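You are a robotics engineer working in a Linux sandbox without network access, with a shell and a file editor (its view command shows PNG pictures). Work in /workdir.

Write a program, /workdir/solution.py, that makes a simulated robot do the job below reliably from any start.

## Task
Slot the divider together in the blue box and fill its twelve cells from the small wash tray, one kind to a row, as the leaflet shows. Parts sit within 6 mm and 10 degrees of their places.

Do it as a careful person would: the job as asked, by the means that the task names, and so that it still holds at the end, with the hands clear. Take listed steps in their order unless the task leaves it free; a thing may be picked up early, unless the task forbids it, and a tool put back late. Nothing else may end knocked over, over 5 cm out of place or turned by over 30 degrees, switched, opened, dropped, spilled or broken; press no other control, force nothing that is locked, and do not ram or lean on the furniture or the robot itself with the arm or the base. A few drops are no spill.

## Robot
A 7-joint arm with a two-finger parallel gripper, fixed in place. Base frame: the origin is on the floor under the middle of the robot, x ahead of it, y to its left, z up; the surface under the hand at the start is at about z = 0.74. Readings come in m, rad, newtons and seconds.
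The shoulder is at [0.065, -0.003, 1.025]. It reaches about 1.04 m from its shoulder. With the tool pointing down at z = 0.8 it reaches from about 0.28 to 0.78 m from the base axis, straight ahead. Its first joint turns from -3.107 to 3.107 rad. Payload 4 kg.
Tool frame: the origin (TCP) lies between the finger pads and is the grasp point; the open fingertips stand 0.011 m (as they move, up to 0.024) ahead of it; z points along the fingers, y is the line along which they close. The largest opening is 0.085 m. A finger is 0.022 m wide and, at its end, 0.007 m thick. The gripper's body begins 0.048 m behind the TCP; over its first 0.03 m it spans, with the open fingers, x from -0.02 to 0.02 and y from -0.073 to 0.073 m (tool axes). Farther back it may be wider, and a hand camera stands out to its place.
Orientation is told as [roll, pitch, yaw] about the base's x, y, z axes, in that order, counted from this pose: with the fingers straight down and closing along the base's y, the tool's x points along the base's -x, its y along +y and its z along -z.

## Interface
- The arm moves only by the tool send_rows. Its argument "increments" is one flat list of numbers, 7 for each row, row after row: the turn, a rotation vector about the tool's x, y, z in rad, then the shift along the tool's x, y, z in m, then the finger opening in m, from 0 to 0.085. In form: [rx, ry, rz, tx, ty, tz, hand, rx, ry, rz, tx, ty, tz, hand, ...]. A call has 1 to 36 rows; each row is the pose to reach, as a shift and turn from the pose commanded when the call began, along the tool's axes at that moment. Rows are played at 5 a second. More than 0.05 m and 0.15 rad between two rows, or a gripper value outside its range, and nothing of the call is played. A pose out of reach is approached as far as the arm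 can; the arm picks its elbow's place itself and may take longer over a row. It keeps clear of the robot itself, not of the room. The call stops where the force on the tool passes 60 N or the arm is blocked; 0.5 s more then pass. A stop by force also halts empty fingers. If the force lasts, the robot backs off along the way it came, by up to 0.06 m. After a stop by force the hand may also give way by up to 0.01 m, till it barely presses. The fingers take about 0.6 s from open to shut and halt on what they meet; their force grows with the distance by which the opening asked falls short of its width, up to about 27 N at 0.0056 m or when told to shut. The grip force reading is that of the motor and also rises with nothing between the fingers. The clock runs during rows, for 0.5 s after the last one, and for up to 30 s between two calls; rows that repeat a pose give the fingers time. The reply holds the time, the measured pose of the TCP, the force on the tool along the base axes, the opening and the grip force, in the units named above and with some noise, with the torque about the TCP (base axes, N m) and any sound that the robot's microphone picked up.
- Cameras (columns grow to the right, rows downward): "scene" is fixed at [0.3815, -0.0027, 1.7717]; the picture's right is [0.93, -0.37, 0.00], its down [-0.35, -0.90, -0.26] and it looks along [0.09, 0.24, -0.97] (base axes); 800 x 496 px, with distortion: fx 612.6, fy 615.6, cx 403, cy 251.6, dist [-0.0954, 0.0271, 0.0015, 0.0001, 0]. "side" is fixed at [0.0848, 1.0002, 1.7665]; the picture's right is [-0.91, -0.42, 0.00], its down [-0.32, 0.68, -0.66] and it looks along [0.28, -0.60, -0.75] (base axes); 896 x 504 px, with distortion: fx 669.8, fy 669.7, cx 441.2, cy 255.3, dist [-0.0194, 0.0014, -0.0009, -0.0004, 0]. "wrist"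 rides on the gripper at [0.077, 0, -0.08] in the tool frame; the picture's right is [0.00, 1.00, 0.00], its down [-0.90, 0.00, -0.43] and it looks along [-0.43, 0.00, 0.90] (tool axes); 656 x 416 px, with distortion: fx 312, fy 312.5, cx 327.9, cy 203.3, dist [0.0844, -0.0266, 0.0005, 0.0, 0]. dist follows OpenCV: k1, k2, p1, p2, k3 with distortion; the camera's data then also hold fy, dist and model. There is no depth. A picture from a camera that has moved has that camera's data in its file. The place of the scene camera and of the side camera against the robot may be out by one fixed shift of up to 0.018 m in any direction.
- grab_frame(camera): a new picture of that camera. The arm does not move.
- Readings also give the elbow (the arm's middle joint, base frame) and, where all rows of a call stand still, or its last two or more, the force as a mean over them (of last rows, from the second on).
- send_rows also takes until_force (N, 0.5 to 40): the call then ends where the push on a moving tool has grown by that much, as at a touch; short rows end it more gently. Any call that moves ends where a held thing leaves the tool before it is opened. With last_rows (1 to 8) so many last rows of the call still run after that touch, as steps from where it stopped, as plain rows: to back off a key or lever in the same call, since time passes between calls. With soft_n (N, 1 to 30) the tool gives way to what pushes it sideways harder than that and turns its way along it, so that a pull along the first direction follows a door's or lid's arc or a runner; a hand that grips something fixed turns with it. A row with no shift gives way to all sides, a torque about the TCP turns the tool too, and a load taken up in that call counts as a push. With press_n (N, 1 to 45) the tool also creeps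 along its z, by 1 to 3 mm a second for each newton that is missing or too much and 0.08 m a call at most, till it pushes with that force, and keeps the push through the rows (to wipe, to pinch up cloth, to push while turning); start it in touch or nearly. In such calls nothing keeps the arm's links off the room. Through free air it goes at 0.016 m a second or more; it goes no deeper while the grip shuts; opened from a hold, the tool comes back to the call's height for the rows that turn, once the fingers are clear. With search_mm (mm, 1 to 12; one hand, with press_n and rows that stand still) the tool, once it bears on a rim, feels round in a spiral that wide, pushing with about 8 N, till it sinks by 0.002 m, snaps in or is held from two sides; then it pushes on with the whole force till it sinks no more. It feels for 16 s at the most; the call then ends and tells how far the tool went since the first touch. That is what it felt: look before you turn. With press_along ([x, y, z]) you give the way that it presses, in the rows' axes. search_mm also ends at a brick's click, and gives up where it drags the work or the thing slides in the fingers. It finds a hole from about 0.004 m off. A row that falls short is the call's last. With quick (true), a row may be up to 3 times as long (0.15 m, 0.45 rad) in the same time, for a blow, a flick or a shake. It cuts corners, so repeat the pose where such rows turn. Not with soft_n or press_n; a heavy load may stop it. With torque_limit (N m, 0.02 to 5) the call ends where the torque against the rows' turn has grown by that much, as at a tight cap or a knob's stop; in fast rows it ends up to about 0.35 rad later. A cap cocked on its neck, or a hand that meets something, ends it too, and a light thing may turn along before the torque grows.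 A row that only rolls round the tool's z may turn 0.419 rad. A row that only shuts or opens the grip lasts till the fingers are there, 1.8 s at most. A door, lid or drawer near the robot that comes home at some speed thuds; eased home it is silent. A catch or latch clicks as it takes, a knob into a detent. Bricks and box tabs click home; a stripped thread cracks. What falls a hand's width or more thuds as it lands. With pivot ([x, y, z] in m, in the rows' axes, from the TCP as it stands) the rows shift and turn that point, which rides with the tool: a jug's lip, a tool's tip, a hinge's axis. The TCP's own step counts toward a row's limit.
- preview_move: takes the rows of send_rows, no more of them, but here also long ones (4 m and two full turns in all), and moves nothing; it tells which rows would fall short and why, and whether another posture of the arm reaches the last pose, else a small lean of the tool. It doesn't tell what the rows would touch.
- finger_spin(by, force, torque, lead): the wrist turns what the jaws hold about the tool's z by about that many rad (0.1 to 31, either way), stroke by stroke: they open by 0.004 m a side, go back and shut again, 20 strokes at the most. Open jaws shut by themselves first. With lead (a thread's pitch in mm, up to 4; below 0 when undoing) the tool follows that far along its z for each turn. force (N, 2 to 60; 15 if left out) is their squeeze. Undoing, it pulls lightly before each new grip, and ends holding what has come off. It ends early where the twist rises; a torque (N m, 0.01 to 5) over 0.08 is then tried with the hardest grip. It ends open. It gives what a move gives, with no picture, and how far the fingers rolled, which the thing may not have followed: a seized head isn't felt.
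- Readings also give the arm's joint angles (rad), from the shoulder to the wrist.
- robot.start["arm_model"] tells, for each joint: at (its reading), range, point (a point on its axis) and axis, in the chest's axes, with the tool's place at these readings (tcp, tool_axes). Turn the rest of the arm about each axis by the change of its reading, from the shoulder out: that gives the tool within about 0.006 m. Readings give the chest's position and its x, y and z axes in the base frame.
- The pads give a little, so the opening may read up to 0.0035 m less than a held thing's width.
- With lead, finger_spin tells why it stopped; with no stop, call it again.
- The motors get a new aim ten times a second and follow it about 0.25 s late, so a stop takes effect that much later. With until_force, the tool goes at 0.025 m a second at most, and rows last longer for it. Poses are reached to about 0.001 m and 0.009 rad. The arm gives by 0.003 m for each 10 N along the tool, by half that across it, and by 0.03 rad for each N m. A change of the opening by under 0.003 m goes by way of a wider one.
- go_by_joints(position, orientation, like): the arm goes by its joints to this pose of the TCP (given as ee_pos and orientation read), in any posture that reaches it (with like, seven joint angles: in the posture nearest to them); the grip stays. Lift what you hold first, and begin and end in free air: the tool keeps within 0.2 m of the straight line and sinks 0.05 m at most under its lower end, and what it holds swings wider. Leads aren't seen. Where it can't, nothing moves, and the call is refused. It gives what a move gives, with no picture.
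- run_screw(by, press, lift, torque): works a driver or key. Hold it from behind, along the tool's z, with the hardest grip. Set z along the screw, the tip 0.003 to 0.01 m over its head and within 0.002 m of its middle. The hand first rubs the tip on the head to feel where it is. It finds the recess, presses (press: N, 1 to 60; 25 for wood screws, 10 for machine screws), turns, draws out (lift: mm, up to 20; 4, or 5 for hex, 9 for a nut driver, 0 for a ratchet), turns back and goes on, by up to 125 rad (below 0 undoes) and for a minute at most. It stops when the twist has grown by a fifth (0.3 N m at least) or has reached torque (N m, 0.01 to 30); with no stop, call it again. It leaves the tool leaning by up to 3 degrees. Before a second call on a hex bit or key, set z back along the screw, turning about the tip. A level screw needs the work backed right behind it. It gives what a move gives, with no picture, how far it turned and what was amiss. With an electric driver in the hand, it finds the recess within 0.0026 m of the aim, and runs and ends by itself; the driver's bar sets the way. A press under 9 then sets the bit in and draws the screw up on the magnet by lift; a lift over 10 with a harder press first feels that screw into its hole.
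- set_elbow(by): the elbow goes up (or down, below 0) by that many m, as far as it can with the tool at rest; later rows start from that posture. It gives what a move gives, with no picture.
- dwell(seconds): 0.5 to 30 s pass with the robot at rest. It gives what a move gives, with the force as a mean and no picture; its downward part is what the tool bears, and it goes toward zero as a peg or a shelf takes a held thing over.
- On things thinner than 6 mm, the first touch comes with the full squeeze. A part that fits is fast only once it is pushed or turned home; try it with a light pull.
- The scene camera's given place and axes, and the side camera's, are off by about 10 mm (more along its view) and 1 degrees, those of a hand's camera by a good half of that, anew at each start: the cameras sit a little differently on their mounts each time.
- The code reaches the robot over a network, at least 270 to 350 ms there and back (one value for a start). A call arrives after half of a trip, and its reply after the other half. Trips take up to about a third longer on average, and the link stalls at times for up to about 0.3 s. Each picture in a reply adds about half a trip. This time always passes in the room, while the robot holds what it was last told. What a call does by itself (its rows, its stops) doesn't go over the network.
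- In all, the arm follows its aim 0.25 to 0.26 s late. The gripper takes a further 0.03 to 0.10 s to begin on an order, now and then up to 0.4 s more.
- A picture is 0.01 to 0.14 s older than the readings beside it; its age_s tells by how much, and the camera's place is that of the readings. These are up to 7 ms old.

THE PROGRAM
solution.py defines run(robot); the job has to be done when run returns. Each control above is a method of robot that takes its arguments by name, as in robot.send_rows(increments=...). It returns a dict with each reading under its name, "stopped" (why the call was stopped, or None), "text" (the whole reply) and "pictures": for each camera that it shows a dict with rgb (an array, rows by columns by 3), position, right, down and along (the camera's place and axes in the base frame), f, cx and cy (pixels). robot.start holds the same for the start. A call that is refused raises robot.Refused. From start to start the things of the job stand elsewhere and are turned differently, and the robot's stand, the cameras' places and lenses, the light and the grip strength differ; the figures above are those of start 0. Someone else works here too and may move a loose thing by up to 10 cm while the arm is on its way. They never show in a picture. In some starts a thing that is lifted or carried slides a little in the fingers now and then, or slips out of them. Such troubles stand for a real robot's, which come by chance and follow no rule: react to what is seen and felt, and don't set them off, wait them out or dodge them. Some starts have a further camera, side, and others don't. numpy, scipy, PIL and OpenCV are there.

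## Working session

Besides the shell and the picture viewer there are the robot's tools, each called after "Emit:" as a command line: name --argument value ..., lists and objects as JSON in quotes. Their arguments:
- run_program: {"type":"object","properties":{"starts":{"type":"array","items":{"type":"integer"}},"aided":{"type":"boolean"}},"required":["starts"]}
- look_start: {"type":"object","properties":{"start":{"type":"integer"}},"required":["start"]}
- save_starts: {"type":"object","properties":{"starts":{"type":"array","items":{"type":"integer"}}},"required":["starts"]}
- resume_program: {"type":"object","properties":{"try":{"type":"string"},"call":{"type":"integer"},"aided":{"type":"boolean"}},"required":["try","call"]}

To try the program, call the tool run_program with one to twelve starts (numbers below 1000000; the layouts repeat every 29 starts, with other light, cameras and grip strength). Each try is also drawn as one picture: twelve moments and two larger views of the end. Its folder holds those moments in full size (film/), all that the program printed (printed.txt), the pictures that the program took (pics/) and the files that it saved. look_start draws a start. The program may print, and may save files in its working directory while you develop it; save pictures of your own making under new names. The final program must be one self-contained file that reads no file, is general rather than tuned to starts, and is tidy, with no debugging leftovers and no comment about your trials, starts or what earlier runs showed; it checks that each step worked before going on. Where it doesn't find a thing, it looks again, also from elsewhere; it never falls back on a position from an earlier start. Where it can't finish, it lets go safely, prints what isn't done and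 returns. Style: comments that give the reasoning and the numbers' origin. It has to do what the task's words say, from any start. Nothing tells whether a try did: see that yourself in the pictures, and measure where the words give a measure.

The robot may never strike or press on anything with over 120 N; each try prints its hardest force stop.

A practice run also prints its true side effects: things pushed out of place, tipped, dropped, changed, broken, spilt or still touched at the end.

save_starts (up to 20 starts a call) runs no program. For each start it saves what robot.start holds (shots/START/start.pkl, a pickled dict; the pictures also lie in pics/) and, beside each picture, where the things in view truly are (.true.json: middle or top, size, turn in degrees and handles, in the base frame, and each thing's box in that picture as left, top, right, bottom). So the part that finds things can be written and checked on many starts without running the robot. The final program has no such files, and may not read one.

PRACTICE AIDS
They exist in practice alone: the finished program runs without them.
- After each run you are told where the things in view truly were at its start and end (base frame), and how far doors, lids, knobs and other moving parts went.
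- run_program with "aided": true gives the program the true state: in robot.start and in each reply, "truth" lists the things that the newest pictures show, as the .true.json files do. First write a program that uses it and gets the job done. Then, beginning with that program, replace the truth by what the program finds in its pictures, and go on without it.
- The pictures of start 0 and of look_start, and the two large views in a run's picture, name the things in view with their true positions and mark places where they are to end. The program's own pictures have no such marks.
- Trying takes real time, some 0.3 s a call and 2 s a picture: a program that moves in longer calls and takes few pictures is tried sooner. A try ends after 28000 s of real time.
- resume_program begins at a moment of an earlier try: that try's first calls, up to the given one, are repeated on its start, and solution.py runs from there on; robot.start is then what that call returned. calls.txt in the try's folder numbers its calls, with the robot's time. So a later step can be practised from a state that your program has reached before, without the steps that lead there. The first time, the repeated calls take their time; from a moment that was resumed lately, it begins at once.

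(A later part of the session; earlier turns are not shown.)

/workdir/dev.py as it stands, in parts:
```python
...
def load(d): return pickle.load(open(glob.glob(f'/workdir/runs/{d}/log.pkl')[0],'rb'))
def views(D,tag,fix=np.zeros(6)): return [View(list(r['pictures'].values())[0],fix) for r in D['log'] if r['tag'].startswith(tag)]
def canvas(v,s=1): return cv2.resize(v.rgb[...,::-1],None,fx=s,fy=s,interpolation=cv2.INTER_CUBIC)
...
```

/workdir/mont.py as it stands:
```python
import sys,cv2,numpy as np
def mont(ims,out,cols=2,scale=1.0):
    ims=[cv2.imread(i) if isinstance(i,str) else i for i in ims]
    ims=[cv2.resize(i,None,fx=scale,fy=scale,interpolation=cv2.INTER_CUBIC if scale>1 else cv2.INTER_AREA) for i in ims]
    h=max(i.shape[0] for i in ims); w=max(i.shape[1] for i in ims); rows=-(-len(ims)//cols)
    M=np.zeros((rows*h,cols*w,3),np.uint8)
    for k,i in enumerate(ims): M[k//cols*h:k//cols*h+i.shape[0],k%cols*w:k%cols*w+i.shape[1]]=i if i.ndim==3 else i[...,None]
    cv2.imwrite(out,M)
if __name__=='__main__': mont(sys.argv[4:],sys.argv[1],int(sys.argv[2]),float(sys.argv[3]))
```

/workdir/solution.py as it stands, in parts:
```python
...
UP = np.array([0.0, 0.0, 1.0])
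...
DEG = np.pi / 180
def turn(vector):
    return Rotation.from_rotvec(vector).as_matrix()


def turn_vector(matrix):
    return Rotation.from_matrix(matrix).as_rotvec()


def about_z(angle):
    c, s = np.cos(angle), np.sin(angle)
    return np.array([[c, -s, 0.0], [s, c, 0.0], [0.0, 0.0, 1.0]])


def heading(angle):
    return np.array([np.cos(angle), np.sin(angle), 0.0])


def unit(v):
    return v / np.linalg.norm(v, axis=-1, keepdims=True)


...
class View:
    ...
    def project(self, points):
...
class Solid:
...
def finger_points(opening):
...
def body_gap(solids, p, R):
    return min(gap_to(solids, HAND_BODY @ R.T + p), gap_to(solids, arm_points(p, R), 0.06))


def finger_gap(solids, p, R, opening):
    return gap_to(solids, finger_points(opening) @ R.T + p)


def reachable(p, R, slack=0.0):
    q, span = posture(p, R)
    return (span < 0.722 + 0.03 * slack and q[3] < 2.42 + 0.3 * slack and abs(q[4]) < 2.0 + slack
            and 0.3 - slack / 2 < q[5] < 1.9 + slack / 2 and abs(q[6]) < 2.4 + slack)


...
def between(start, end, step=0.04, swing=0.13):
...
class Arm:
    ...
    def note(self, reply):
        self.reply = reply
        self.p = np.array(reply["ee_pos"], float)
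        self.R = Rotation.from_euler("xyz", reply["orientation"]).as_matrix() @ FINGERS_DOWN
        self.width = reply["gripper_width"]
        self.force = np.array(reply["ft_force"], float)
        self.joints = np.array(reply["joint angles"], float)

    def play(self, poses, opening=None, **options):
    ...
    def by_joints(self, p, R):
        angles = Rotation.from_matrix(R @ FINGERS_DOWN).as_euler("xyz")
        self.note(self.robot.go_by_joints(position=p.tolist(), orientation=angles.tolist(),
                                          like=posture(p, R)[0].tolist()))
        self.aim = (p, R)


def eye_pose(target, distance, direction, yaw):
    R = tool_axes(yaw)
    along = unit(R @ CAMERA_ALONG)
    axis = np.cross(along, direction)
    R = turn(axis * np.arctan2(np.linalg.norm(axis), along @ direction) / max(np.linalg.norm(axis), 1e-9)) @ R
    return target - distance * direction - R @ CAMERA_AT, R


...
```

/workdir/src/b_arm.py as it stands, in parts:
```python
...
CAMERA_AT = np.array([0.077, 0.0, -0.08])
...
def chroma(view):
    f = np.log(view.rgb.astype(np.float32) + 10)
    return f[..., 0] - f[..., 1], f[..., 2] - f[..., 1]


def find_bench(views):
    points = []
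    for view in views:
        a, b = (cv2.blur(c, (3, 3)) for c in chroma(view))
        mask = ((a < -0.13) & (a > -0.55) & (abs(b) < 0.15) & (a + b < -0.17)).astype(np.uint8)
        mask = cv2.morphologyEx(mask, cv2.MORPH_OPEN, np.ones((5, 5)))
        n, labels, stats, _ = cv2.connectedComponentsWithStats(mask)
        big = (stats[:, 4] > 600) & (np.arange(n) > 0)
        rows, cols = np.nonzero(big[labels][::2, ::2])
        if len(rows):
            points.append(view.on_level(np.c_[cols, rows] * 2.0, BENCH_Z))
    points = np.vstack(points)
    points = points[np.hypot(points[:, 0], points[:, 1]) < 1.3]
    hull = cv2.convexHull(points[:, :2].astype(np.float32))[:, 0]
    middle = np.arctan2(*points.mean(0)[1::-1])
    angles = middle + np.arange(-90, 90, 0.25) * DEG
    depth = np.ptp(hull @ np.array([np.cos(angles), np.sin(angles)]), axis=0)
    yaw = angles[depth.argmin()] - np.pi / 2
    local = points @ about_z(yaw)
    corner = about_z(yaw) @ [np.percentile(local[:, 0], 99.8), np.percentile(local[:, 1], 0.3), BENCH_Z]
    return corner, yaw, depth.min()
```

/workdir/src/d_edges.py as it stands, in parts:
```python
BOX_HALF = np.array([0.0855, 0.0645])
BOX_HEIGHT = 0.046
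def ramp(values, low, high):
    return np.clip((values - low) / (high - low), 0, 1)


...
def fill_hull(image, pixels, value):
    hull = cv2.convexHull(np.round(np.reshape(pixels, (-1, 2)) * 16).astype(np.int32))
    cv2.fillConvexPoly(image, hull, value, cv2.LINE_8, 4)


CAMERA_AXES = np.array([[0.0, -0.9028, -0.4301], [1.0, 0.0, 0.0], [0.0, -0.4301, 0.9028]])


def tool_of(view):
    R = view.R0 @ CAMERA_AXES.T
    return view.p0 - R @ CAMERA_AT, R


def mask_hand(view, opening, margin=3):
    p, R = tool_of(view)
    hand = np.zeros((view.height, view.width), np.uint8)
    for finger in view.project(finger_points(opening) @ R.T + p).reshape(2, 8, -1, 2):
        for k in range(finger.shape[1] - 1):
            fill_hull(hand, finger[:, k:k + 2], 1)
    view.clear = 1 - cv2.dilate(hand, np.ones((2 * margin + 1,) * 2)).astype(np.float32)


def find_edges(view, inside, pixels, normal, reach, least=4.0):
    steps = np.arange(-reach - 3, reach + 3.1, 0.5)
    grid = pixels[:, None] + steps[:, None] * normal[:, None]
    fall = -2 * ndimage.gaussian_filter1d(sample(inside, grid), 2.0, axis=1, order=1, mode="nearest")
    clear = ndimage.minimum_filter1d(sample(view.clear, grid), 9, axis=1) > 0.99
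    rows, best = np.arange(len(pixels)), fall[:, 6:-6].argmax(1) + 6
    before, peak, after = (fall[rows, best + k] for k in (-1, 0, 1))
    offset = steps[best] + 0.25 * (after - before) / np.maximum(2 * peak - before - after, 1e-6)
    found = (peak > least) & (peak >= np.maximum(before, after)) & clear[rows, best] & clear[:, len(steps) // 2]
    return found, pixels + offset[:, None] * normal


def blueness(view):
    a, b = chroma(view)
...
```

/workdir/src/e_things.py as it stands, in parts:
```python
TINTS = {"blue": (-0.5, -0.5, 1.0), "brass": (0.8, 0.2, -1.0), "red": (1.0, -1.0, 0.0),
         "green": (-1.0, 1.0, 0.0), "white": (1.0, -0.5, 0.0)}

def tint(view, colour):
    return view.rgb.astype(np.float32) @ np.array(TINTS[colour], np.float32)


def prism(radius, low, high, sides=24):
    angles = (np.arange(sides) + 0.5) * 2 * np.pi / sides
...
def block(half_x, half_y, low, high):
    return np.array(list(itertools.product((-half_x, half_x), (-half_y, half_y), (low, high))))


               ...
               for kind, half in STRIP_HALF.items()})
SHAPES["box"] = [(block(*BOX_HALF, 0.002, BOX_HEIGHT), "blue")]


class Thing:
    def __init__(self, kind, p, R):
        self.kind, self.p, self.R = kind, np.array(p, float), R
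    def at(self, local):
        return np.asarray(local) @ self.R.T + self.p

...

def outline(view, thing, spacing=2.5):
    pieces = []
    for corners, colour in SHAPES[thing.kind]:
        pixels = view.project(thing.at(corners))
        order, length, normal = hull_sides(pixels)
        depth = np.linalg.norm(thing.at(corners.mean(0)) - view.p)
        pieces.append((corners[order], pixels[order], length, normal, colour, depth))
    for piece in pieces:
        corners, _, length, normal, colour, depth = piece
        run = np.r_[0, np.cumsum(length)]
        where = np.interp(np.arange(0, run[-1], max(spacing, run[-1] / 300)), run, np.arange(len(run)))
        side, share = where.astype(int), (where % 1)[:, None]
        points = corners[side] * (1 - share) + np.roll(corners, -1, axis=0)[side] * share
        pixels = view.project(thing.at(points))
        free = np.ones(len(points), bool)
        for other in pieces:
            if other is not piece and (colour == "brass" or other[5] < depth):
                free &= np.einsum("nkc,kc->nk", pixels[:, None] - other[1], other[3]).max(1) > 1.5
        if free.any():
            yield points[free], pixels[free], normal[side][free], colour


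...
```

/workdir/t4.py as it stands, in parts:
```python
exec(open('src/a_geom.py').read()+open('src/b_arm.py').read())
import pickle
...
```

View /workdir/v/a.png

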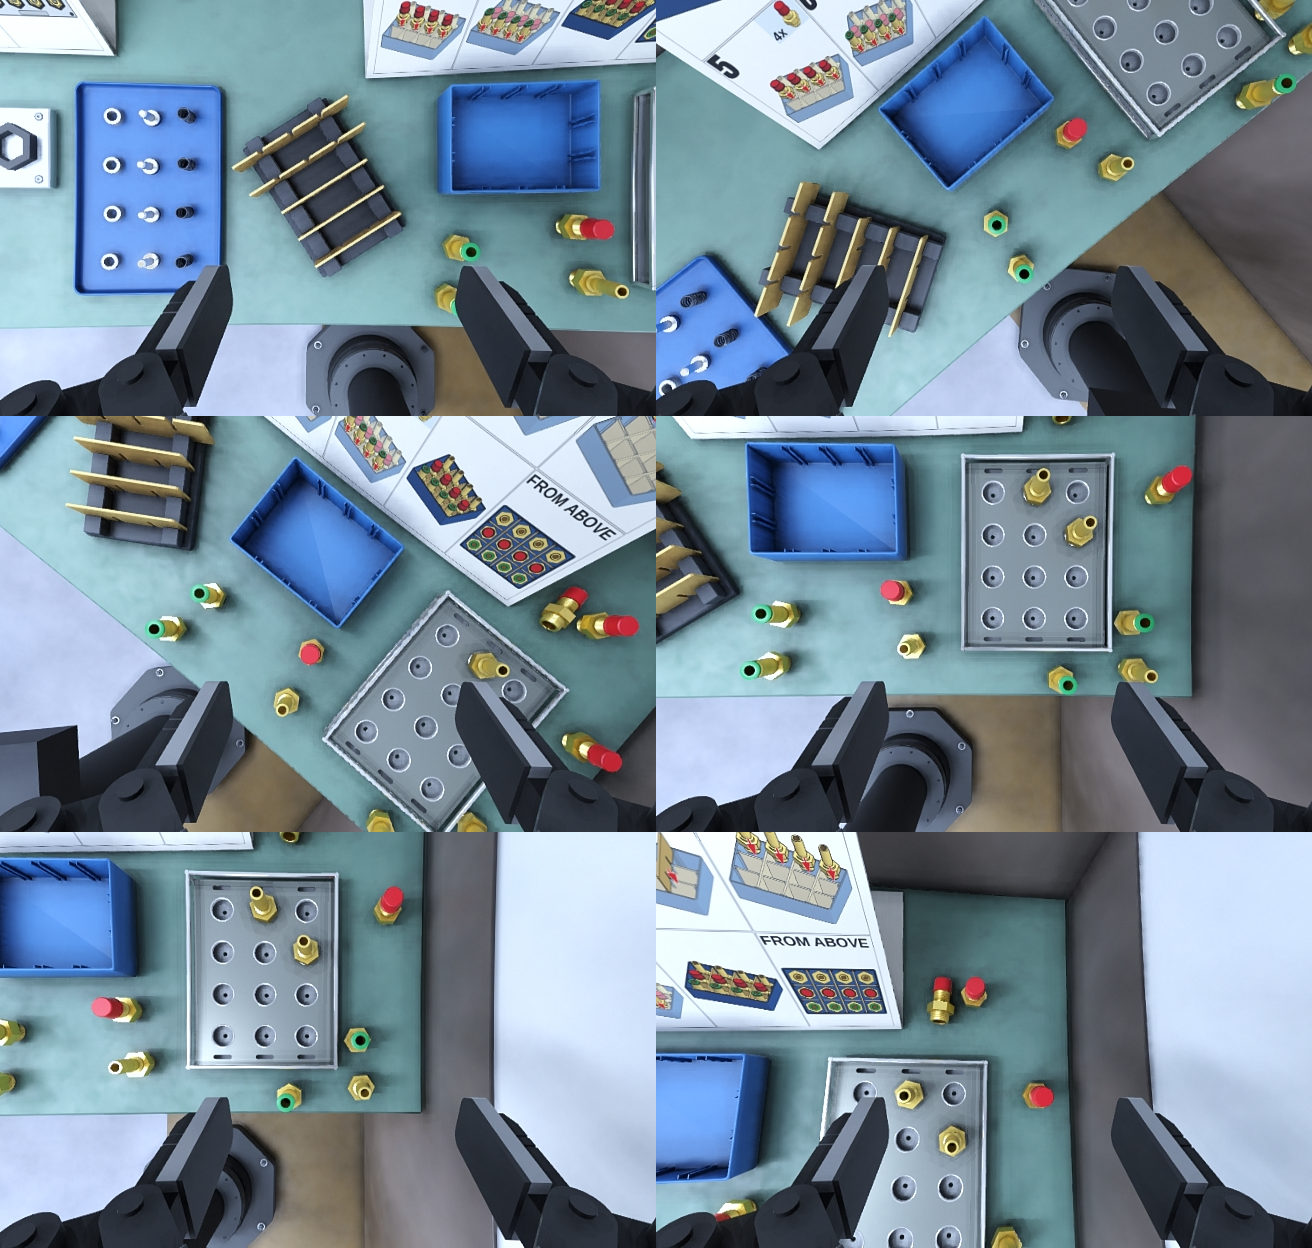

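View /workdir/v/b.png

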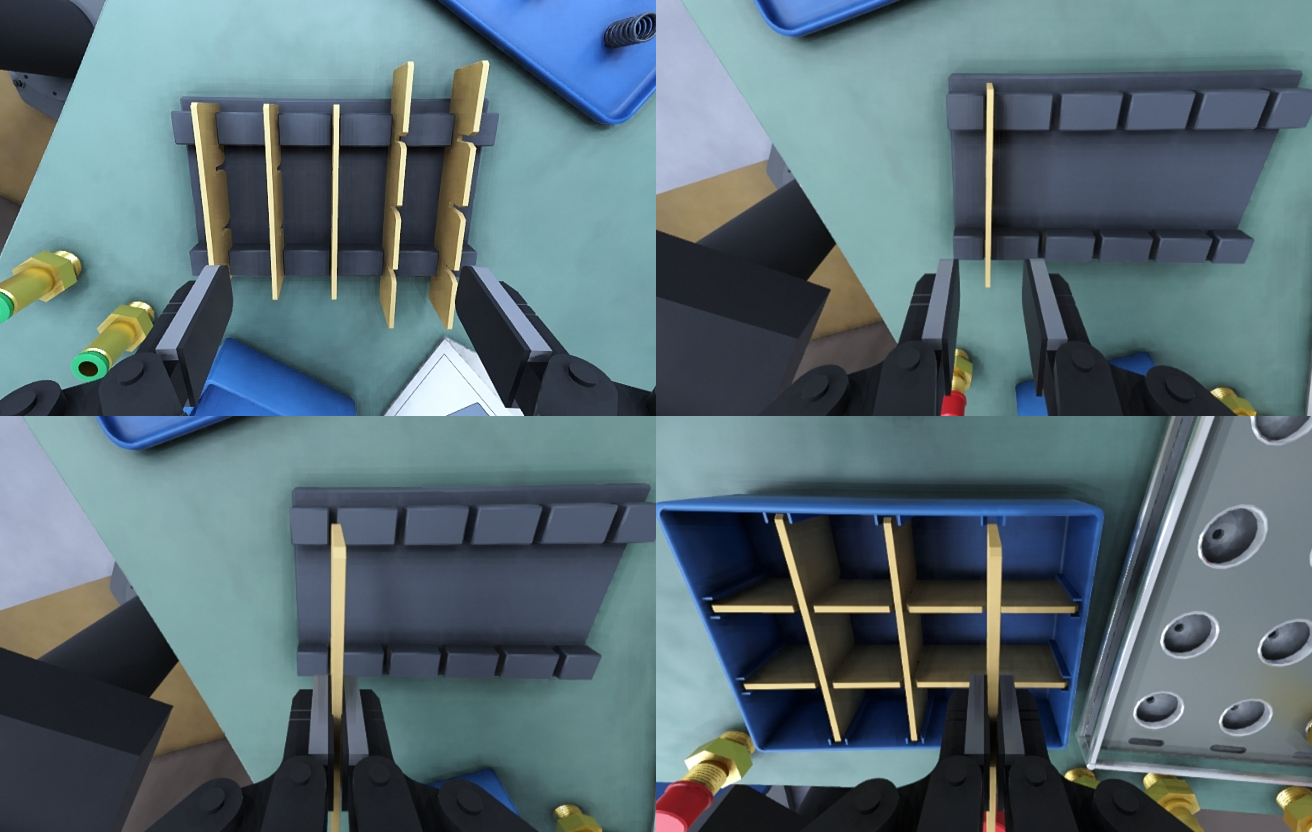

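```bash
cd /workdir; python - <<'EOF'
s=open('src/e_things.py').read()
s=s.replace('''SHAPES["box"] = [(block(*BOX_HALF, 0.002, BOX_HEIGHT), "blue")]
''','''SHAPES["box"] = [(block(*BOX_HALF, 0.002, BOX_HEIGHT), "blue")]
BOARD_HALF, BOARD_HEIGHT = 0.21, 0.297
BORDERS = {"bench": ([(0, 0.5, 0), (0, 0, 0), (-1.2, 0, 0)], "green"),
           "board": ([(BOARD_HALF, 0, 0.2), (BOARD_HALF, 0, 0), (-BOARD_HALF, 0, 0), (-BOARD_HALF, 0, 0.2)], "white")}
''')
s=s.replace('''def outline(view, thing, spacing=2.5):
    pieces = []
''','''def border(view, thing):
    corners, colour = BORDERS[thing.kind]
    sides = np.linspace(corners[:-1], corners[1:], 121)
    points, onward = sides[:-1].reshape(-1, 3), sides[1:].reshape(-1, 3)
    pixels = view.project(thing.at(points))
    along = unit(view.project(thing.at(onward)) - pixels + 1e-9)
    return points, pixels, np.c_[along[:, 1], -along[:, 0]], colour


def outline(view, thing, spacing=2.5):
    if thing.kind in BORDERS:
        yield border(view, thing)
        return
    pieces = []
''')
s=s.replace('''def tint(view, colour):
    return view.rgb.astype(np.float32) @ np.array(TINTS[colour], np.float32)
''','''def tint(view, colour):
    if colour not in view.tints:
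        view.tints[colour] = view.rgb.astype(np.float32) @ np.array(TINTS[colour], np.float32)
    return view.tints[colour]
''')
open('src/e_things.py','w').write(s)
s=open('src/d_edges.py').read()
i,j=s.index('CAMERA_AXES ='),s.index('def find_edges')
s=s[:i]+'''CAMERA_AXES = np.array([[0.0, -0.9028, -0.4301], [1.0, 0.0, 0.0], [0.0, -0.4301, 0.9028]])


class HandView(View):
    def __init__(self, picture, fix, opening):
        super().__init__(picture, fix)
        self.tints = {}
        R = self.R0 @ CAMERA_AXES.T
        self.tool = (self.p0 - R @ CAMERA_AT, R)
        hand = np.zeros((self.height, self.width), np.uint8)
        for finger in self.project(finger_points(opening) @ R.T + self.tool[0]).reshape(2, 8, -1, 2):
            for k in range(finger.shape[1] - 1):
                fill_hull(hand, finger[:, k:k + 2], 1)
        self.clear = 1 - cv2.dilate(hand, np.ones((7, 7))).astype(np.float32)

        a, b = (cv2.GaussianBlur(c, (0, 0), 0.7) for c in chroma(self))
        bright = self.rgb.mean(2, dtype=np.float32)
        bench = is_bench(a, b)
        if bench.mean() > 0.03:
            a, b = a - np.median(a[bench]) - 0.27, b - np.median(b[bench])
            bright /= np.median(bright[bench])
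        self.red = ramp(a + 0.3 * b, 0.15, 0.4) * ramp(a, 0.15, 0.3)
        self.green = ramp(-a, 0.45, 0.65) * ramp(-b, 0.03, 0.12)
        self.part = np.maximum.reduce([ramp(-b, 0.12, 0.3), self.red, self.green])
        self.brass = self.part - np.maximum(self.red, self.green)
        self.bench = (is_bench(a, b) & (bright > 0.4)).astype(np.float32)
        self.white = ramp(bright, 1.1, 1.25) * (1 - self.bench)


'''+s[j:]
open('src/d_edges.py','w').write(s)
s=open('src/b_arm.py').read()
s=s.replace('''def find_bench(views):''','''def is_bench(a, b):
    return (a < -0.13) & (a > -0.55) & (abs(b) < 0.15) & (a + b < -0.17)


def find_bench(views):''').replace('''((a < -0.13) & (a > -0.55) & (abs(b) < 0.15) & (a + b < -0.17)).astype''','''is_bench(a, b).astype''')
open('src/b_arm.py','w').write(s)
s=open('dev.py').read()
s=s.replace("def views(D,tag,fix=np.zeros(6)): return [View(list(r['pictures'].values())[0],fix) for r in D['log'] if r['tag'].startswith(tag)]",
"""def view_of(r,fix=None): return HandView(list(r['pictures'].values())[0],r.get('fix',np.zeros(6)) if fix is None else fix,r['reading']['gripper_width'])
def views(D,tag,fix=None): return [view_of(r,fix) for r in D['log'] if r['tag'].startswith(tag)]""")
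open('dev.py','w').write(s)
EOF
cat > src/x_collect.py <<'EOF'

import pickle
np.set_printoptions(precision=2,suppress=True,linewidth=200)
def run(robot):
    arm=Arm(robot); log=[]; out=open('out.txt','w')
    corner,yaw,_=find_bench([View(robot.start['pictures']['scene'])]); B=about_z(yaw)
    W=lambda x,y,z=0: corner+B@[x,y,z]
    room=[Solid(W(0.5,0,0),B,[.5,3,3]),Solid(W(0,1.05,0),B,[3,.5,3])]
    high=room+[Solid(W(-1,.45,0),B,[.85,.13,.28]),Solid(W(-1,.275,0),B,[1,.275,.065])]
    low=room+[Solid(W(-1,.35,0)+B@turn([-.36,0,0])@[0,.05,.15],B@turn([-.36,0,0]),[.82,.05,.15]),Solid(W(-1,.275,0),B,[1,.275,.06])]
    def rep(tag):
        print(tag,'t',arm.reply['time_s'],'err',(arm.p-arm.aim[0])*1e3,turn_vector(arm.R@arm.aim[1].T)*1e3,'q',arm.joints,arm.reply['stopped'],file=out,flush=True)
    def pic(tag,cam='wrist'):
        r=robot.grab_frame(camera=cam); r['tag']=tag; r['reading']=arm.reply; log.append(r)
    def best(target,dist,solids,want_dir=-UP,want_yaw=None):
        out=heading(np.arctan2(target[1],target[0]-.06)); C=[]
        for lean in (0,10,20,30,40):
            for dy in range(-180,180,15):
                C.append((lean/10+abs(dy)/20,eye_pose(target,dist,unit(want_dir+np.tan(lean*DEG)*out),want_yaw+dy*DEG)))
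        for c,(p,R) in sorted(C,key=lambda c:c[0]):
            if reachable(p,R) and body_gap(solids,p,R)>.035 and finger_gap(solids,p,R,.01)>.015: return p,R
    def go(pose,tag,via=False):
        if pose is None: print('none',tag); return
        path=between(arm.aim,pose)
        if min(min(body_gap(low,*q),finger_gap(low,*q,.01)) for q in path)<.012:
            m=path[len(path)//2]; m=(m[0]+B@[0,-.15,.03],m[1]); path=between(arm.aim,m)+between(m,pose)
            if min(min(body_gap(low,*q),finger_gap(low,*q,.01)) for q in path)<.012: print('skip',tag); return
        arm.play(path+[pose]*2,.01); rep(tag); pic(tag)
        if abs(arm.joints[2])>.3:
            try: arm.note(robot.set_elbow(by=.15)); rep('elbow'); print(arm.reply['text'][-300:],file=out)
            except robot.Refused as e: print('refused',e,file=out)
    l=(arm.p-corner)@B; p=W(min(l[0],-.25),l[1],max(l[2],.33))
    arm.play(between(arm.aim,(p,arm.R))); rep('first')
    first=True
    for (x,y,wy) in [(-.55,.15,-130),(-.92,.2,-70),(-.72,.18,-90),(-.42,.2,-50),(-.3,.12,-90),(-.15,.12,-90),(-.14,.36,-90),(-.16,.32,-45)]:
        pose=best(W(x,y),.42,high,want_yaw=yaw+wy*DEG)
        if first: arm.by_joints(*pose); rep('joints'); first=False
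        go(pose,'survey')
    c=np.array(arm.reply['truth'][0]['centre'])
    for wy,dist,lean in [(-160,.22,.3),(-90,.2,0.1),(-20,.3,.4)]:
        y=yaw+wy*DEG; go(best(c,dist,low,unit(-UP+lean*heading(y)),y),'box')
    pickle.dump(dict(log=log,start=robot.start),open('log.pkl','wb'))
EOF
cat src/[a-w]_*.py src/x_collect.py > solution.py
```

```text
(no output)
```

Emit:
run_program --starts '[32,37,5,9,11,13,20,23]' --aided true

```text
start 32: the program ran to its end; ended at 56 s after 28 calls; force stops 0; side effects: none; picture: runs/008_start32/film.png
truly, at the start (base frame, m): blue divider box middle [0.539, 0.433, 0.763], turned -44.0 degrees; long divider strip middle [0.347, 0.631, 0.771], turned -12.0 degrees; long divider strip middle [0.339, 0.594, 0.771], turned -12.0 degrees; short divider strip middle [0.331, 0.557, 0.771], turned -12.0 degrees; short divider strip middle [0.323, 0.52, 0.771], turned -12.0 degrees; short divider strip middle [0.315, 0.483, 0.771], turned -12.0 degrees; brass hose tail middle [0.735, 0.267, 0.776], turned 32.0 degrees; brass hose tail middle [0.484, 0.24, 0.77], turned 106.0 degrees; brass hose tail middle [0.735, 0.192, 0.776], turned 141.0 degrees; brass hose tail middle [0.663, 0.019, 0.77], turned -130.0 degrees; red capped nipple middle [0.844, 0.329, 0.754], turned -52.0 degrees; red capped nipple middle [0.88, 0.306, 0.769], turned 39.0 degrees; red capped nipple middle [0.846, 0.157, 0.769], turned 165.0 degrees; red capped nipple middle [0.52, 0.3, 0.769], turned -139.0 degrees; green collared coupling middle [0.398, 0.382, 0.768], turned -147.0 degrees; green collared coupling middle [0.702, 0.066, 0.768], turned -132.0 degrees
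truly, at the end (base frame, m): blue divider box middle [0.539, 0.433, 0.763], turned -44.0 degrees; long divider strip middle [0.347, 0.631, 0.771], turned -12.0 degrees; long divider strip middle [0.339, 0.594, 0.771], turned -12.0 degrees; short divider strip middle [0.331, 0.557, 0.771], turned -12.0 degrees; short divider strip middle [0.323, 0.52, 0.771], turned -12.0 degrees; short divider strip middle [0.315, 0.483, 0.771], turned -12.0 degrees; brass hose tail middle [0.735, 0.267, 0.776], turned 32.0 degrees; brass hose tail middle [0.484, 0.24, 0.77], turned 106.0 degrees; brass hose tail middle [0.735, 0.192, 0.776], turned 141.0 degrees; brass hose tail middle [0.663, 0.019, 0.77], turned -130.0 degrees; red capped nipple middle [0.844, 0.329, 0.754], turned -52.0 degrees; red capped nipple middle [0.88, 0.306, 0.769], turned 39.0 degrees; red capped nipple middle [0.846, 0.157, 0.769], turned 165.0 degrees; red capped nipple middle [0.52, 0.3, 0.769], turned -139.0 degrees; green collared coupling middle [0.398, 0.382, 0.768], turned -147.0 degrees; green collared coupling middle [0.702, 0.066, 0.768], turned -132.0 degrees

start 37: the program ran to its end; ended at 56 s after 28 calls; force stops 0; side effects: none; picture: runs/008_start37/film.png
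truly, at the start (base frame, m): blue divider box middle [0.556, 0.373, 0.763], turned -44.0 degrees; long divider strip middle [0.342, 0.559, 0.771], turned -38.0 degrees; long divider strip middle [0.319, 0.529, 0.771], turned -38.0 degrees; short divider strip middle [0.295, 0.499, 0.771], turned -38.0 degrees; short divider strip middle [0.272, 0.469, 0.771], turned -38.0 degrees; short divider strip middle [0.248, 0.439, 0.771], turned -38.0 degrees; brass hose tail middle [0.718, 0.092, 0.77], turned -162.0 degrees; brass hose tail middle [0.375, 0.26, 0.77], turned -179.0 degrees; brass hose tail middle [0.554, 0.061, 0.77], turned -7.0 degrees; brass hose tail middle [0.837, 0.217, 0.77], turned 96.0 degrees; red capped nipple middle [0.446, 0.164, 0.769], turned -137.0 degrees; red capped nipple middle [0.79, 0.104, 0.769], turned -142.0 degrees; red capped nipple middle [0.473, 0.463, 0.769], turned 140.0 degrees; red capped nipple middle [0.796, 0.273, 0.769], turned -113.0 degrees; green collared coupling middle [0.464, 0.243, 0.754], turned 54.0 degrees; green collared coupling middle [0.647, 0.014, 0.768], turned -18.0 degrees
truly, at the end (base frame, m): blue divider box middle [0.556, 0.373, 0.763], turned -44.0 degrees; long divider strip middle [0.342, 0.559, 0.771], turned -38.0 degrees; long divider strip middle [0.319, 0.529, 0.771], turned -38.0 degrees; short divider strip middle [0.295, 0.499, 0.771], turned -38.0 degrees; short divider strip middle [0.272, 0.469, 0.771], turned -38.0 degrees; short divider strip middle [0.248, 0.439, 0.771], turned -38.0 degrees; brass hose tail middle [0.718, 0.092, 0.77], turned -162.0 degrees; brass hose tail middle [0.375, 0.26, 0.77], turned -179.0 degrees; brass hose tail middle [0.554, 0.061, 0.77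], turned -7.0 degrees; brass hose tail middle [0.837, 0.217, 0.77], turned 96.0 degrees; red capped nipple middle [0.446, 0.164, 0.769], turned -137.0 degrees; red capped nipple middle [0.79, 0.104, 0.769], turned -142.0 degrees; red capped nipple middle [0.473, 0.463, 0.769], turned 140.0 degrees; red capped nipple middle [0.796, 0.273, 0.769], turned -113.0 degrees; green collared coupling middle [0.464, 0.243, 0.754], turned 54.0 degrees; green collared coupling middle [0.647, 0.014, 0.768], turned -18.0 degrees

start 5: the program ran to its end; ended at 57 s after 28 calls; force stops 0; side effects: none; picture: runs/008_start5/film.png
truly, at the start (base frame, m): blue divider box middle [0.507, 0.144, 0.763], turned -114.0 degrees; long divider strip middle [0.679, 0.382, 0.771], turned -75.0 degrees; long divider strip middle [0.643, 0.372, 0.771], turned -75.0 degrees; short divider strip middle [0.606, 0.362, 0.771], turned -75.0 degrees; short divider strip middle [0.569, 0.353, 0.771], turned -75.0 degrees; short divider strip middle [0.532, 0.343, 0.771], turned -75.0 degrees; brass hose tail middle [0.433, -0.094, 0.77], turned -67.0 degrees; brass hose tail middle [0.643, 0.033, 0.77], turned 45.0 degrees; brass hose tail middle [0.792, -0.223, 0.77], turned -178.0 degrees; brass hose tail middle [0.398, -0.167, 0.77], turned 132.0 degrees; red capped nipple middle [0.492, -0.285, 0.769], turned -30.0 degrees; red capped nipple middle [0.66, -0.13, 0.775], turned 105.0 degrees; red capped nipple middle [0.688, -0.242, 0.769], turned -36.0 degrees; red capped nipple middle [0.473, -0.004, 0.769], turned 37.0 degrees; green collared coupling middle [0.582, -0.29, 0.768], turned -50.0 degrees; green collared coupling middle [0.648, 0.167, 0.768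], turned -86.0 degrees
truly, at the end (base frame, m): blue divider box middle [0.507, 0.144, 0.763], turned -114.0 degrees; long divider strip middle [0.679, 0.382, 0.771], turned -75.0 degrees; long divider strip middle [0.643, 0.372, 0.771], turned -75.0 degrees; short divider strip middle [0.606, 0.362, 0.771], turned -75.0 degrees; short divider strip middle [0.569, 0.353, 0.771], turned -75.0 degrees; short divider strip middle [0.532, 0.343, 0.771], turned -75.0 degrees; brass hose tail middle [0.433, -0.094, 0.77], turned -67.0 degrees; brass hose tail middle [0.643, 0.033, 0.77], turned 45.0 degrees; brass hose tail middle [0.792, -0.223, 0.77], turned -178.0 degrees; brass hose tail middle [0.398, -0.167, 0.77], turned 132.0 degrees; red capped nipple middle [0.492, -0.285, 0.769], turned -30.0 degrees; red capped nipple middle [0.66, -0.13, 0.775], turned 105.0 degrees; red capped nipple middle [0.688, -0.242, 0.769], turned -36.0 degrees; red capped nipple middle [0.473, -0.004, 0.769], turned 37.0 degrees; green collared coupling middle [0.582, -0.29, 0.768], turned -50.0 degrees; green collared coupling middle [0.648, 0.167, 0.768], turned -86.0 degrees

start 9: the program ran to its end; ended at 59 s after 27 calls; force stops 0; side effects: none; picture: runs/008_start9/film.png
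truly, at the start (base frame, m): blue divider box middle [0.509, 0.128, 0.763], turned 179.0 degrees; long divider strip middle [0.519, 0.343, 0.771], turned -102.0 degrees; long divider strip middle [0.482, 0.35, 0.771], turned -102.0 degrees; short divider strip middle [0.445, 0.358, 0.771], turned -102.0 degrees; short divider strip middle [0.408, 0.366, 0.771], turned -102.0 degrees; short divider strip middle [0.37, 0.374, 0.771], turned -102.0 degrees; brass hose tail middle [0.448, -0.281, 0.77], turned -55.0 degrees; brass hose tail middle [0.468, -0.017, 0.77], turned -157.0 degrees; brass hose tail middle [0.677, -0.241, 0.77], turned 131.0 degrees; brass hose tail middle [0.364, 0.146, 0.77], turned 174.0 degrees; red capped nipple middle [0.407, 0.004, 0.769], turned 95.0 degrees; red capped nipple middle [0.581, -0.244, 0.769], turned 0.0 degrees; red capped nipple middle [0.382, 0.226, 0.769], turned -85.0 degrees; red capped nipple middle [0.56, -0.184, 0.775], turned 102.0 degrees; green collared coupling middle [0.336, 0.006, 0.768], turned 112.0 degrees; green collared coupling middle [0.349, -0.277, 0.768], turned 13.0 degrees
truly, at the end (base frame, m): blue divider box middle [0.509, 0.128, 0.763], turned 179.0 degrees; long divider strip middle [0.519, 0.343, 0.771], turned -102.0 degrees; long divider strip middle [0.482, 0.35, 0.771], turned -102.0 degrees; short divider strip middle [0.445, 0.358, 0.771], turned -102.0 degrees; short divider strip middle [0.408, 0.366, 0.771], turned -102.0 degrees; short divider strip middle [0.37, 0.374, 0.771], turned -102.0 degrees; brass hose tail middle [0.448, -0.281, 0.77], turned -55.0 degrees; brass hose tail middle [0.468, -0.017, 0.77], turned -157.0 degrees; brass hose tail middle [0.677,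 -0.241, 0.77], turned 131.0 degrees; brass hose tail middle [0.364, 0.146, 0.77], turned 174.0 degrees; red capped nipple middle [0.407, 0.004, 0.769], turned 95.0 degrees; red capped nipple middle [0.581, -0.244, 0.769], turned 0.0 degrees; red capped nipple middle [0.382, 0.226, 0.769], turned -85.0 degrees; red capped nipple middle [0.56, -0.184, 0.775], turned 102.0 degrees; green collared coupling middle [0.336, 0.006, 0.768], turned 112.0 degrees; green collared coupling middle [0.349, -0.277, 0.768], turned 13.0 degrees

start 11: the program ran to its end; ended at 62 s after 30 calls; force stops 0; side effects: none; picture: runs/008_start11/film.png
truly, at the start (base frame, m): blue divider box middle [0.382, 0.438, 0.763], turned -43.0 degrees; long divider strip middle [0.177, 0.643, 0.771], turned -18.0 degrees; long divider strip middle [0.165, 0.607, 0.771], turned -18.0 degrees; short divider strip middle [0.153, 0.571, 0.771], turned -18.0 degrees; short divider strip middle [0.141, 0.535, 0.771], turned -18.0 degrees; short divider strip middle [0.129, 0.499, 0.771], turned -18.0 degrees; brass hose tail middle [0.185, 0.339, 0.77], turned 103.0 degrees; brass hose tail middle [0.331, 0.173, 0.77], turned 79.0 degrees; brass hose tail middle [0.369, 0.303, 0.77], turned -32.0 degrees; brass hose tail middle [0.258, 0.406, 0.77], turned -87.0 degrees; red capped nipple middle [0.297, 0.352, 0.769], turned 25.0 degrees; red capped nipple middle [0.552, 0.077, 0.769], turned -31.0 degrees; red capped nipple middle [0.667, 0.332, 0.769], turned 15.0 degrees; red capped nipple middle [0.579, 0.136, 0.769], turned -52.0 degrees; green collared coupling middle [0.679, 0.214, 0.768], turned -76.0 degrees; green collared coupling middle [0.318, 0.275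, 0.768], turned 60.0 degrees
truly, at the end (base frame, m): blue divider box middle [0.382, 0.438, 0.763], turned -43.0 degrees; long divider strip middle [0.177, 0.643, 0.771], turned -18.0 degrees; long divider strip middle [0.165, 0.607, 0.771], turned -18.0 degrees; short divider strip middle [0.153, 0.571, 0.771], turned -18.0 degrees; short divider strip middle [0.141, 0.535, 0.771], turned -18.0 degrees; short divider strip middle [0.129, 0.499, 0.771], turned -18.0 degrees; brass hose tail middle [0.185, 0.339, 0.77], turned 103.0 degrees; brass hose tail middle [0.331, 0.173, 0.77], turned 79.0 degrees; brass hose tail middle [0.369, 0.303, 0.77], turned -32.0 degrees; brass hose tail middle [0.258, 0.406, 0.77], turned -87.0 degrees; red capped nipple middle [0.297, 0.352, 0.769], turned 25.0 degrees; red capped nipple middle [0.552, 0.077, 0.769], turned -31.0 degrees; red capped nipple middle [0.667, 0.332, 0.769], turned 15.0 degrees; red capped nipple middle [0.579, 0.136, 0.769], turned -52.0 degrees; green collared coupling middle [0.679, 0.214, 0.768], turned -76.0 degrees; green collared coupling middle [0.318, 0.275, 0.768], turned 60.0 degrees

start 13: the program ran to its end; ended at 52 s after 27 calls; force stops 0; side effects: none; picture: runs/008_start13/film.png
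truly, at the start (base frame, m): blue divider box middle [0.594, 0.431, 0.763], turned -46.0 degrees; long divider strip middle [0.408, 0.582, 0.771], turned -58.0 degrees; long divider strip middle [0.375, 0.562, 0.771], turned -58.0 degrees; short divider strip middle [0.343, 0.542, 0.771], turned -58.0 degrees; short divider strip middle [0.311, 0.522, 0.771], turned -58.0 degrees; short divider strip middle [0.279, 0.502, 0.771], turned -58.0 degrees; brass hose tail middle [0.542, 0.323, 0.77], turned 132.0 degrees; brass hose tail middle [0.507, 0.361, 0.77], turned -38.0 degrees; brass hose tail middle [0.694, 0.153, 0.776], turned 169.0 degrees; brass hose tail middle [0.426, 0.364, 0.77], turned -82.0 degrees; red capped nipple middle [0.798, 0.121, 0.769], turned -34.0 degrees; red capped nipple middle [0.906, 0.343, 0.769], turned 1.0 degrees; red capped nipple middle [0.529, 0.252, 0.769], turned -10.0 degrees; red capped nipple middle [0.735, 0.068, 0.769], turned 79.0 degrees; green collared coupling middle [0.482, 0.291, 0.768], turned -12.0 degrees; green collared coupling middle [0.637, 0.098, 0.768], turned -91.0 degrees
truly, at the end (base frame, m): blue divider box middle [0.594, 0.431, 0.763], turned -46.0 degrees; long divider strip middle [0.408, 0.582, 0.771], turned -58.0 degrees; long divider strip middle [0.375, 0.562, 0.771], turned -58.0 degrees; short divider strip middle [0.343, 0.542, 0.771], turned -58.0 degrees; short divider strip middle [0.311, 0.522, 0.771], turned -58.0 degrees; short divider strip middle [0.279, 0.502, 0.771], turned -58.0 degrees; brass hose tail middle [0.542, 0.323, 0.77], turned 132.0 degrees; brass hose tail middle [0.507, 0.361, 0.77], turned -38.0 degrees; brass hose tail middle [0.694, 0.153, 0.776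], turned 169.0 degrees; brass hose tail middle [0.426, 0.364, 0.77], turned -82.0 degrees; red capped nipple middle [0.798, 0.121, 0.769], turned -34.0 degrees; red capped nipple middle [0.906, 0.343, 0.769], turned 1.0 degrees; red capped nipple middle [0.529, 0.252, 0.769], turned -10.0 degrees; red capped nipple middle [0.735, 0.068, 0.769], turned 79.0 degrees; green collared coupling middle [0.482, 0.291, 0.768], turned -12.0 degrees; green collared coupling middle [0.637, 0.098, 0.768], turned -91.0 degrees

start 20: the program ran to its end; ended at 51 s after 27 calls; force stops 0; side effects: none; picture: runs/008_start20/film.png
truly, at the start (base frame, m): blue divider box middle [0.534, 0.386, 0.763], turned -50.0 degrees; long divider strip middle [0.399, 0.562, 0.771], turned -31.0 degrees; long divider strip middle [0.38, 0.53, 0.771], turned -31.0 degrees; short divider strip middle [0.36, 0.497, 0.771], turned -31.0 degrees; short divider strip middle [0.341, 0.464, 0.771], turned -31.0 degrees; short divider strip middle [0.322, 0.432, 0.771], turned -31.0 degrees; brass hose tail middle [0.801, 0.305, 0.77], turned -134.0 degrees; brass hose tail middle [0.33, 0.304, 0.77], turned 66.0 degrees; brass hose tail middle [0.777, 0.097, 0.77], turned 101.0 degrees; brass hose tail middle [0.444, 0.319, 0.77], turned -173.0 degrees; red capped nipple middle [0.497, 0.123, 0.769], turned -58.0 degrees; red capped nipple middle [0.7, 0.233, 0.775], turned 150.0 degrees; red capped nipple middle [0.875, 0.227, 0.769], turned 102.0 degrees; red capped nipple middle [0.543, 0.075, 0.769], turned 108.0 degrees; green collared coupling middle [0.58, 0.041, 0.768], turned -42.0 degrees; green collared coupling middle [0.4, 0.228, 0.768], turned -144.0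 degrees
truly, at the end (base frame, m): blue divider box middle [0.534, 0.386, 0.763], turned -50.0 degrees; long divider strip middle [0.399, 0.562, 0.771], turned -31.0 degrees; long divider strip middle [0.38, 0.53, 0.771], turned -31.0 degrees; short divider strip middle [0.36, 0.497, 0.771], turned -31.0 degrees; short divider strip middle [0.341, 0.464, 0.771], turned -31.0 degrees; short divider strip middle [0.322, 0.432, 0.771], turned -31.0 degrees; brass hose tail middle [0.801, 0.305, 0.77], turned -134.0 degrees; brass hose tail middle [0.33, 0.304, 0.77], turned 66.0 degrees; brass hose tail middle [0.777, 0.097, 0.77], turned 101.0 degrees; brass hose tail middle [0.444, 0.319, 0.77], turned -173.0 degrees; red capped nipple middle [0.497, 0.123, 0.769], turned -58.0 degrees; red capped nipple middle [0.7, 0.233, 0.775], turned 150.0 degrees; red capped nipple middle [0.875, 0.227, 0.769], turned 102.0 degrees; red capped nipple middle [0.543, 0.075, 0.769], turned 108.0 degrees; green collared coupling middle [0.58, 0.041, 0.768], turned -42.0 degrees; green collared coupling middle [0.4, 0.228, 0.768], turned -144.0 degrees

start 23: the program ran to its end; ended at 60 s after 29 calls; force stops 0; side effects: none; picture: runs/008_start23/film.png
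truly, at the start (base frame, m): blue divider box middle [0.544, 0.385, 0.763], turned -50.0 degrees; long divider strip middle [0.354, 0.548, 0.771], turned -44.0 degrees; long divider strip middle [0.328, 0.521, 0.771], turned -44.0 degrees; short divider strip middle [0.302, 0.493, 0.771], turned -44.0 degrees; short divider strip middle [0.275, 0.465, 0.771], turned -44.0 degrees; short divider strip middle [0.249, 0.438, 0.771], turned -44.0 degrees; brass hose tail middle [0.78, 0.081, 0.77], turned 50.0 degrees; brass hose tail middle [0.372, 0.401, 0.77], turned -153.0 degrees; brass hose tail middle [0.424, 0.271, 0.77], turned -47.0 degrees; brass hose tail middle [0.703, 0.036, 0.77], turned 16.0 degrees; red capped nipple middle [0.656, -0.046, 0.769], turned 160.0 degrees; red capped nipple middle [0.81, 0.151, 0.769], turned -135.0 degrees; red capped nipple middle [0.324, 0.365, 0.769], turned 179.0 degrees; red capped nipple middle [0.532, 0.061, 0.769], turned -116.0 degrees; green collared coupling middle [0.501, 0.116, 0.768], turned -22.0 degrees; green collared coupling middle [0.83, 0.318, 0.768], turned -62.0 degrees
truly, at the end (base frame, m): blue divider box middle [0.544, 0.385, 0.763], turned -50.0 degrees; long divider strip middle [0.354, 0.548, 0.771], turned -44.0 degrees; long divider strip middle [0.328, 0.521, 0.771], turned -44.0 degrees; short divider strip middle [0.302, 0.493, 0.771], turned -44.0 degrees; short divider strip middle [0.275, 0.465, 0.771], turned -44.0 degrees; short divider strip middle [0.249, 0.438, 0.771], turned -44.0 degrees; brass hose tail middle [0.78, 0.081, 0.77], turned 50.0 degrees; brass hose tail middle [0.372, 0.401, 0.77], turned -153.0 degrees; brass hose tail middle [0.424, 0.271, 0.77],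 turned -47.0 degrees; brass hose tail middle [0.703, 0.036, 0.77], turned 16.0 degrees; red capped nipple middle [0.656, -0.046, 0.769], turned 160.0 degrees; red capped nipple middle [0.81, 0.151, 0.769], turned -135.0 degrees; red capped nipple middle [0.324, 0.365, 0.769], turned 179.0 degrees; red capped nipple middle [0.532, 0.061, 0.769], turned -116.0 degrees; green collared coupling middle [0.501, 0.116, 0.768], turned -22.0 degrees; green collared coupling middle [0.83, 0.318, 0.768], turned -62.0 degrees
```

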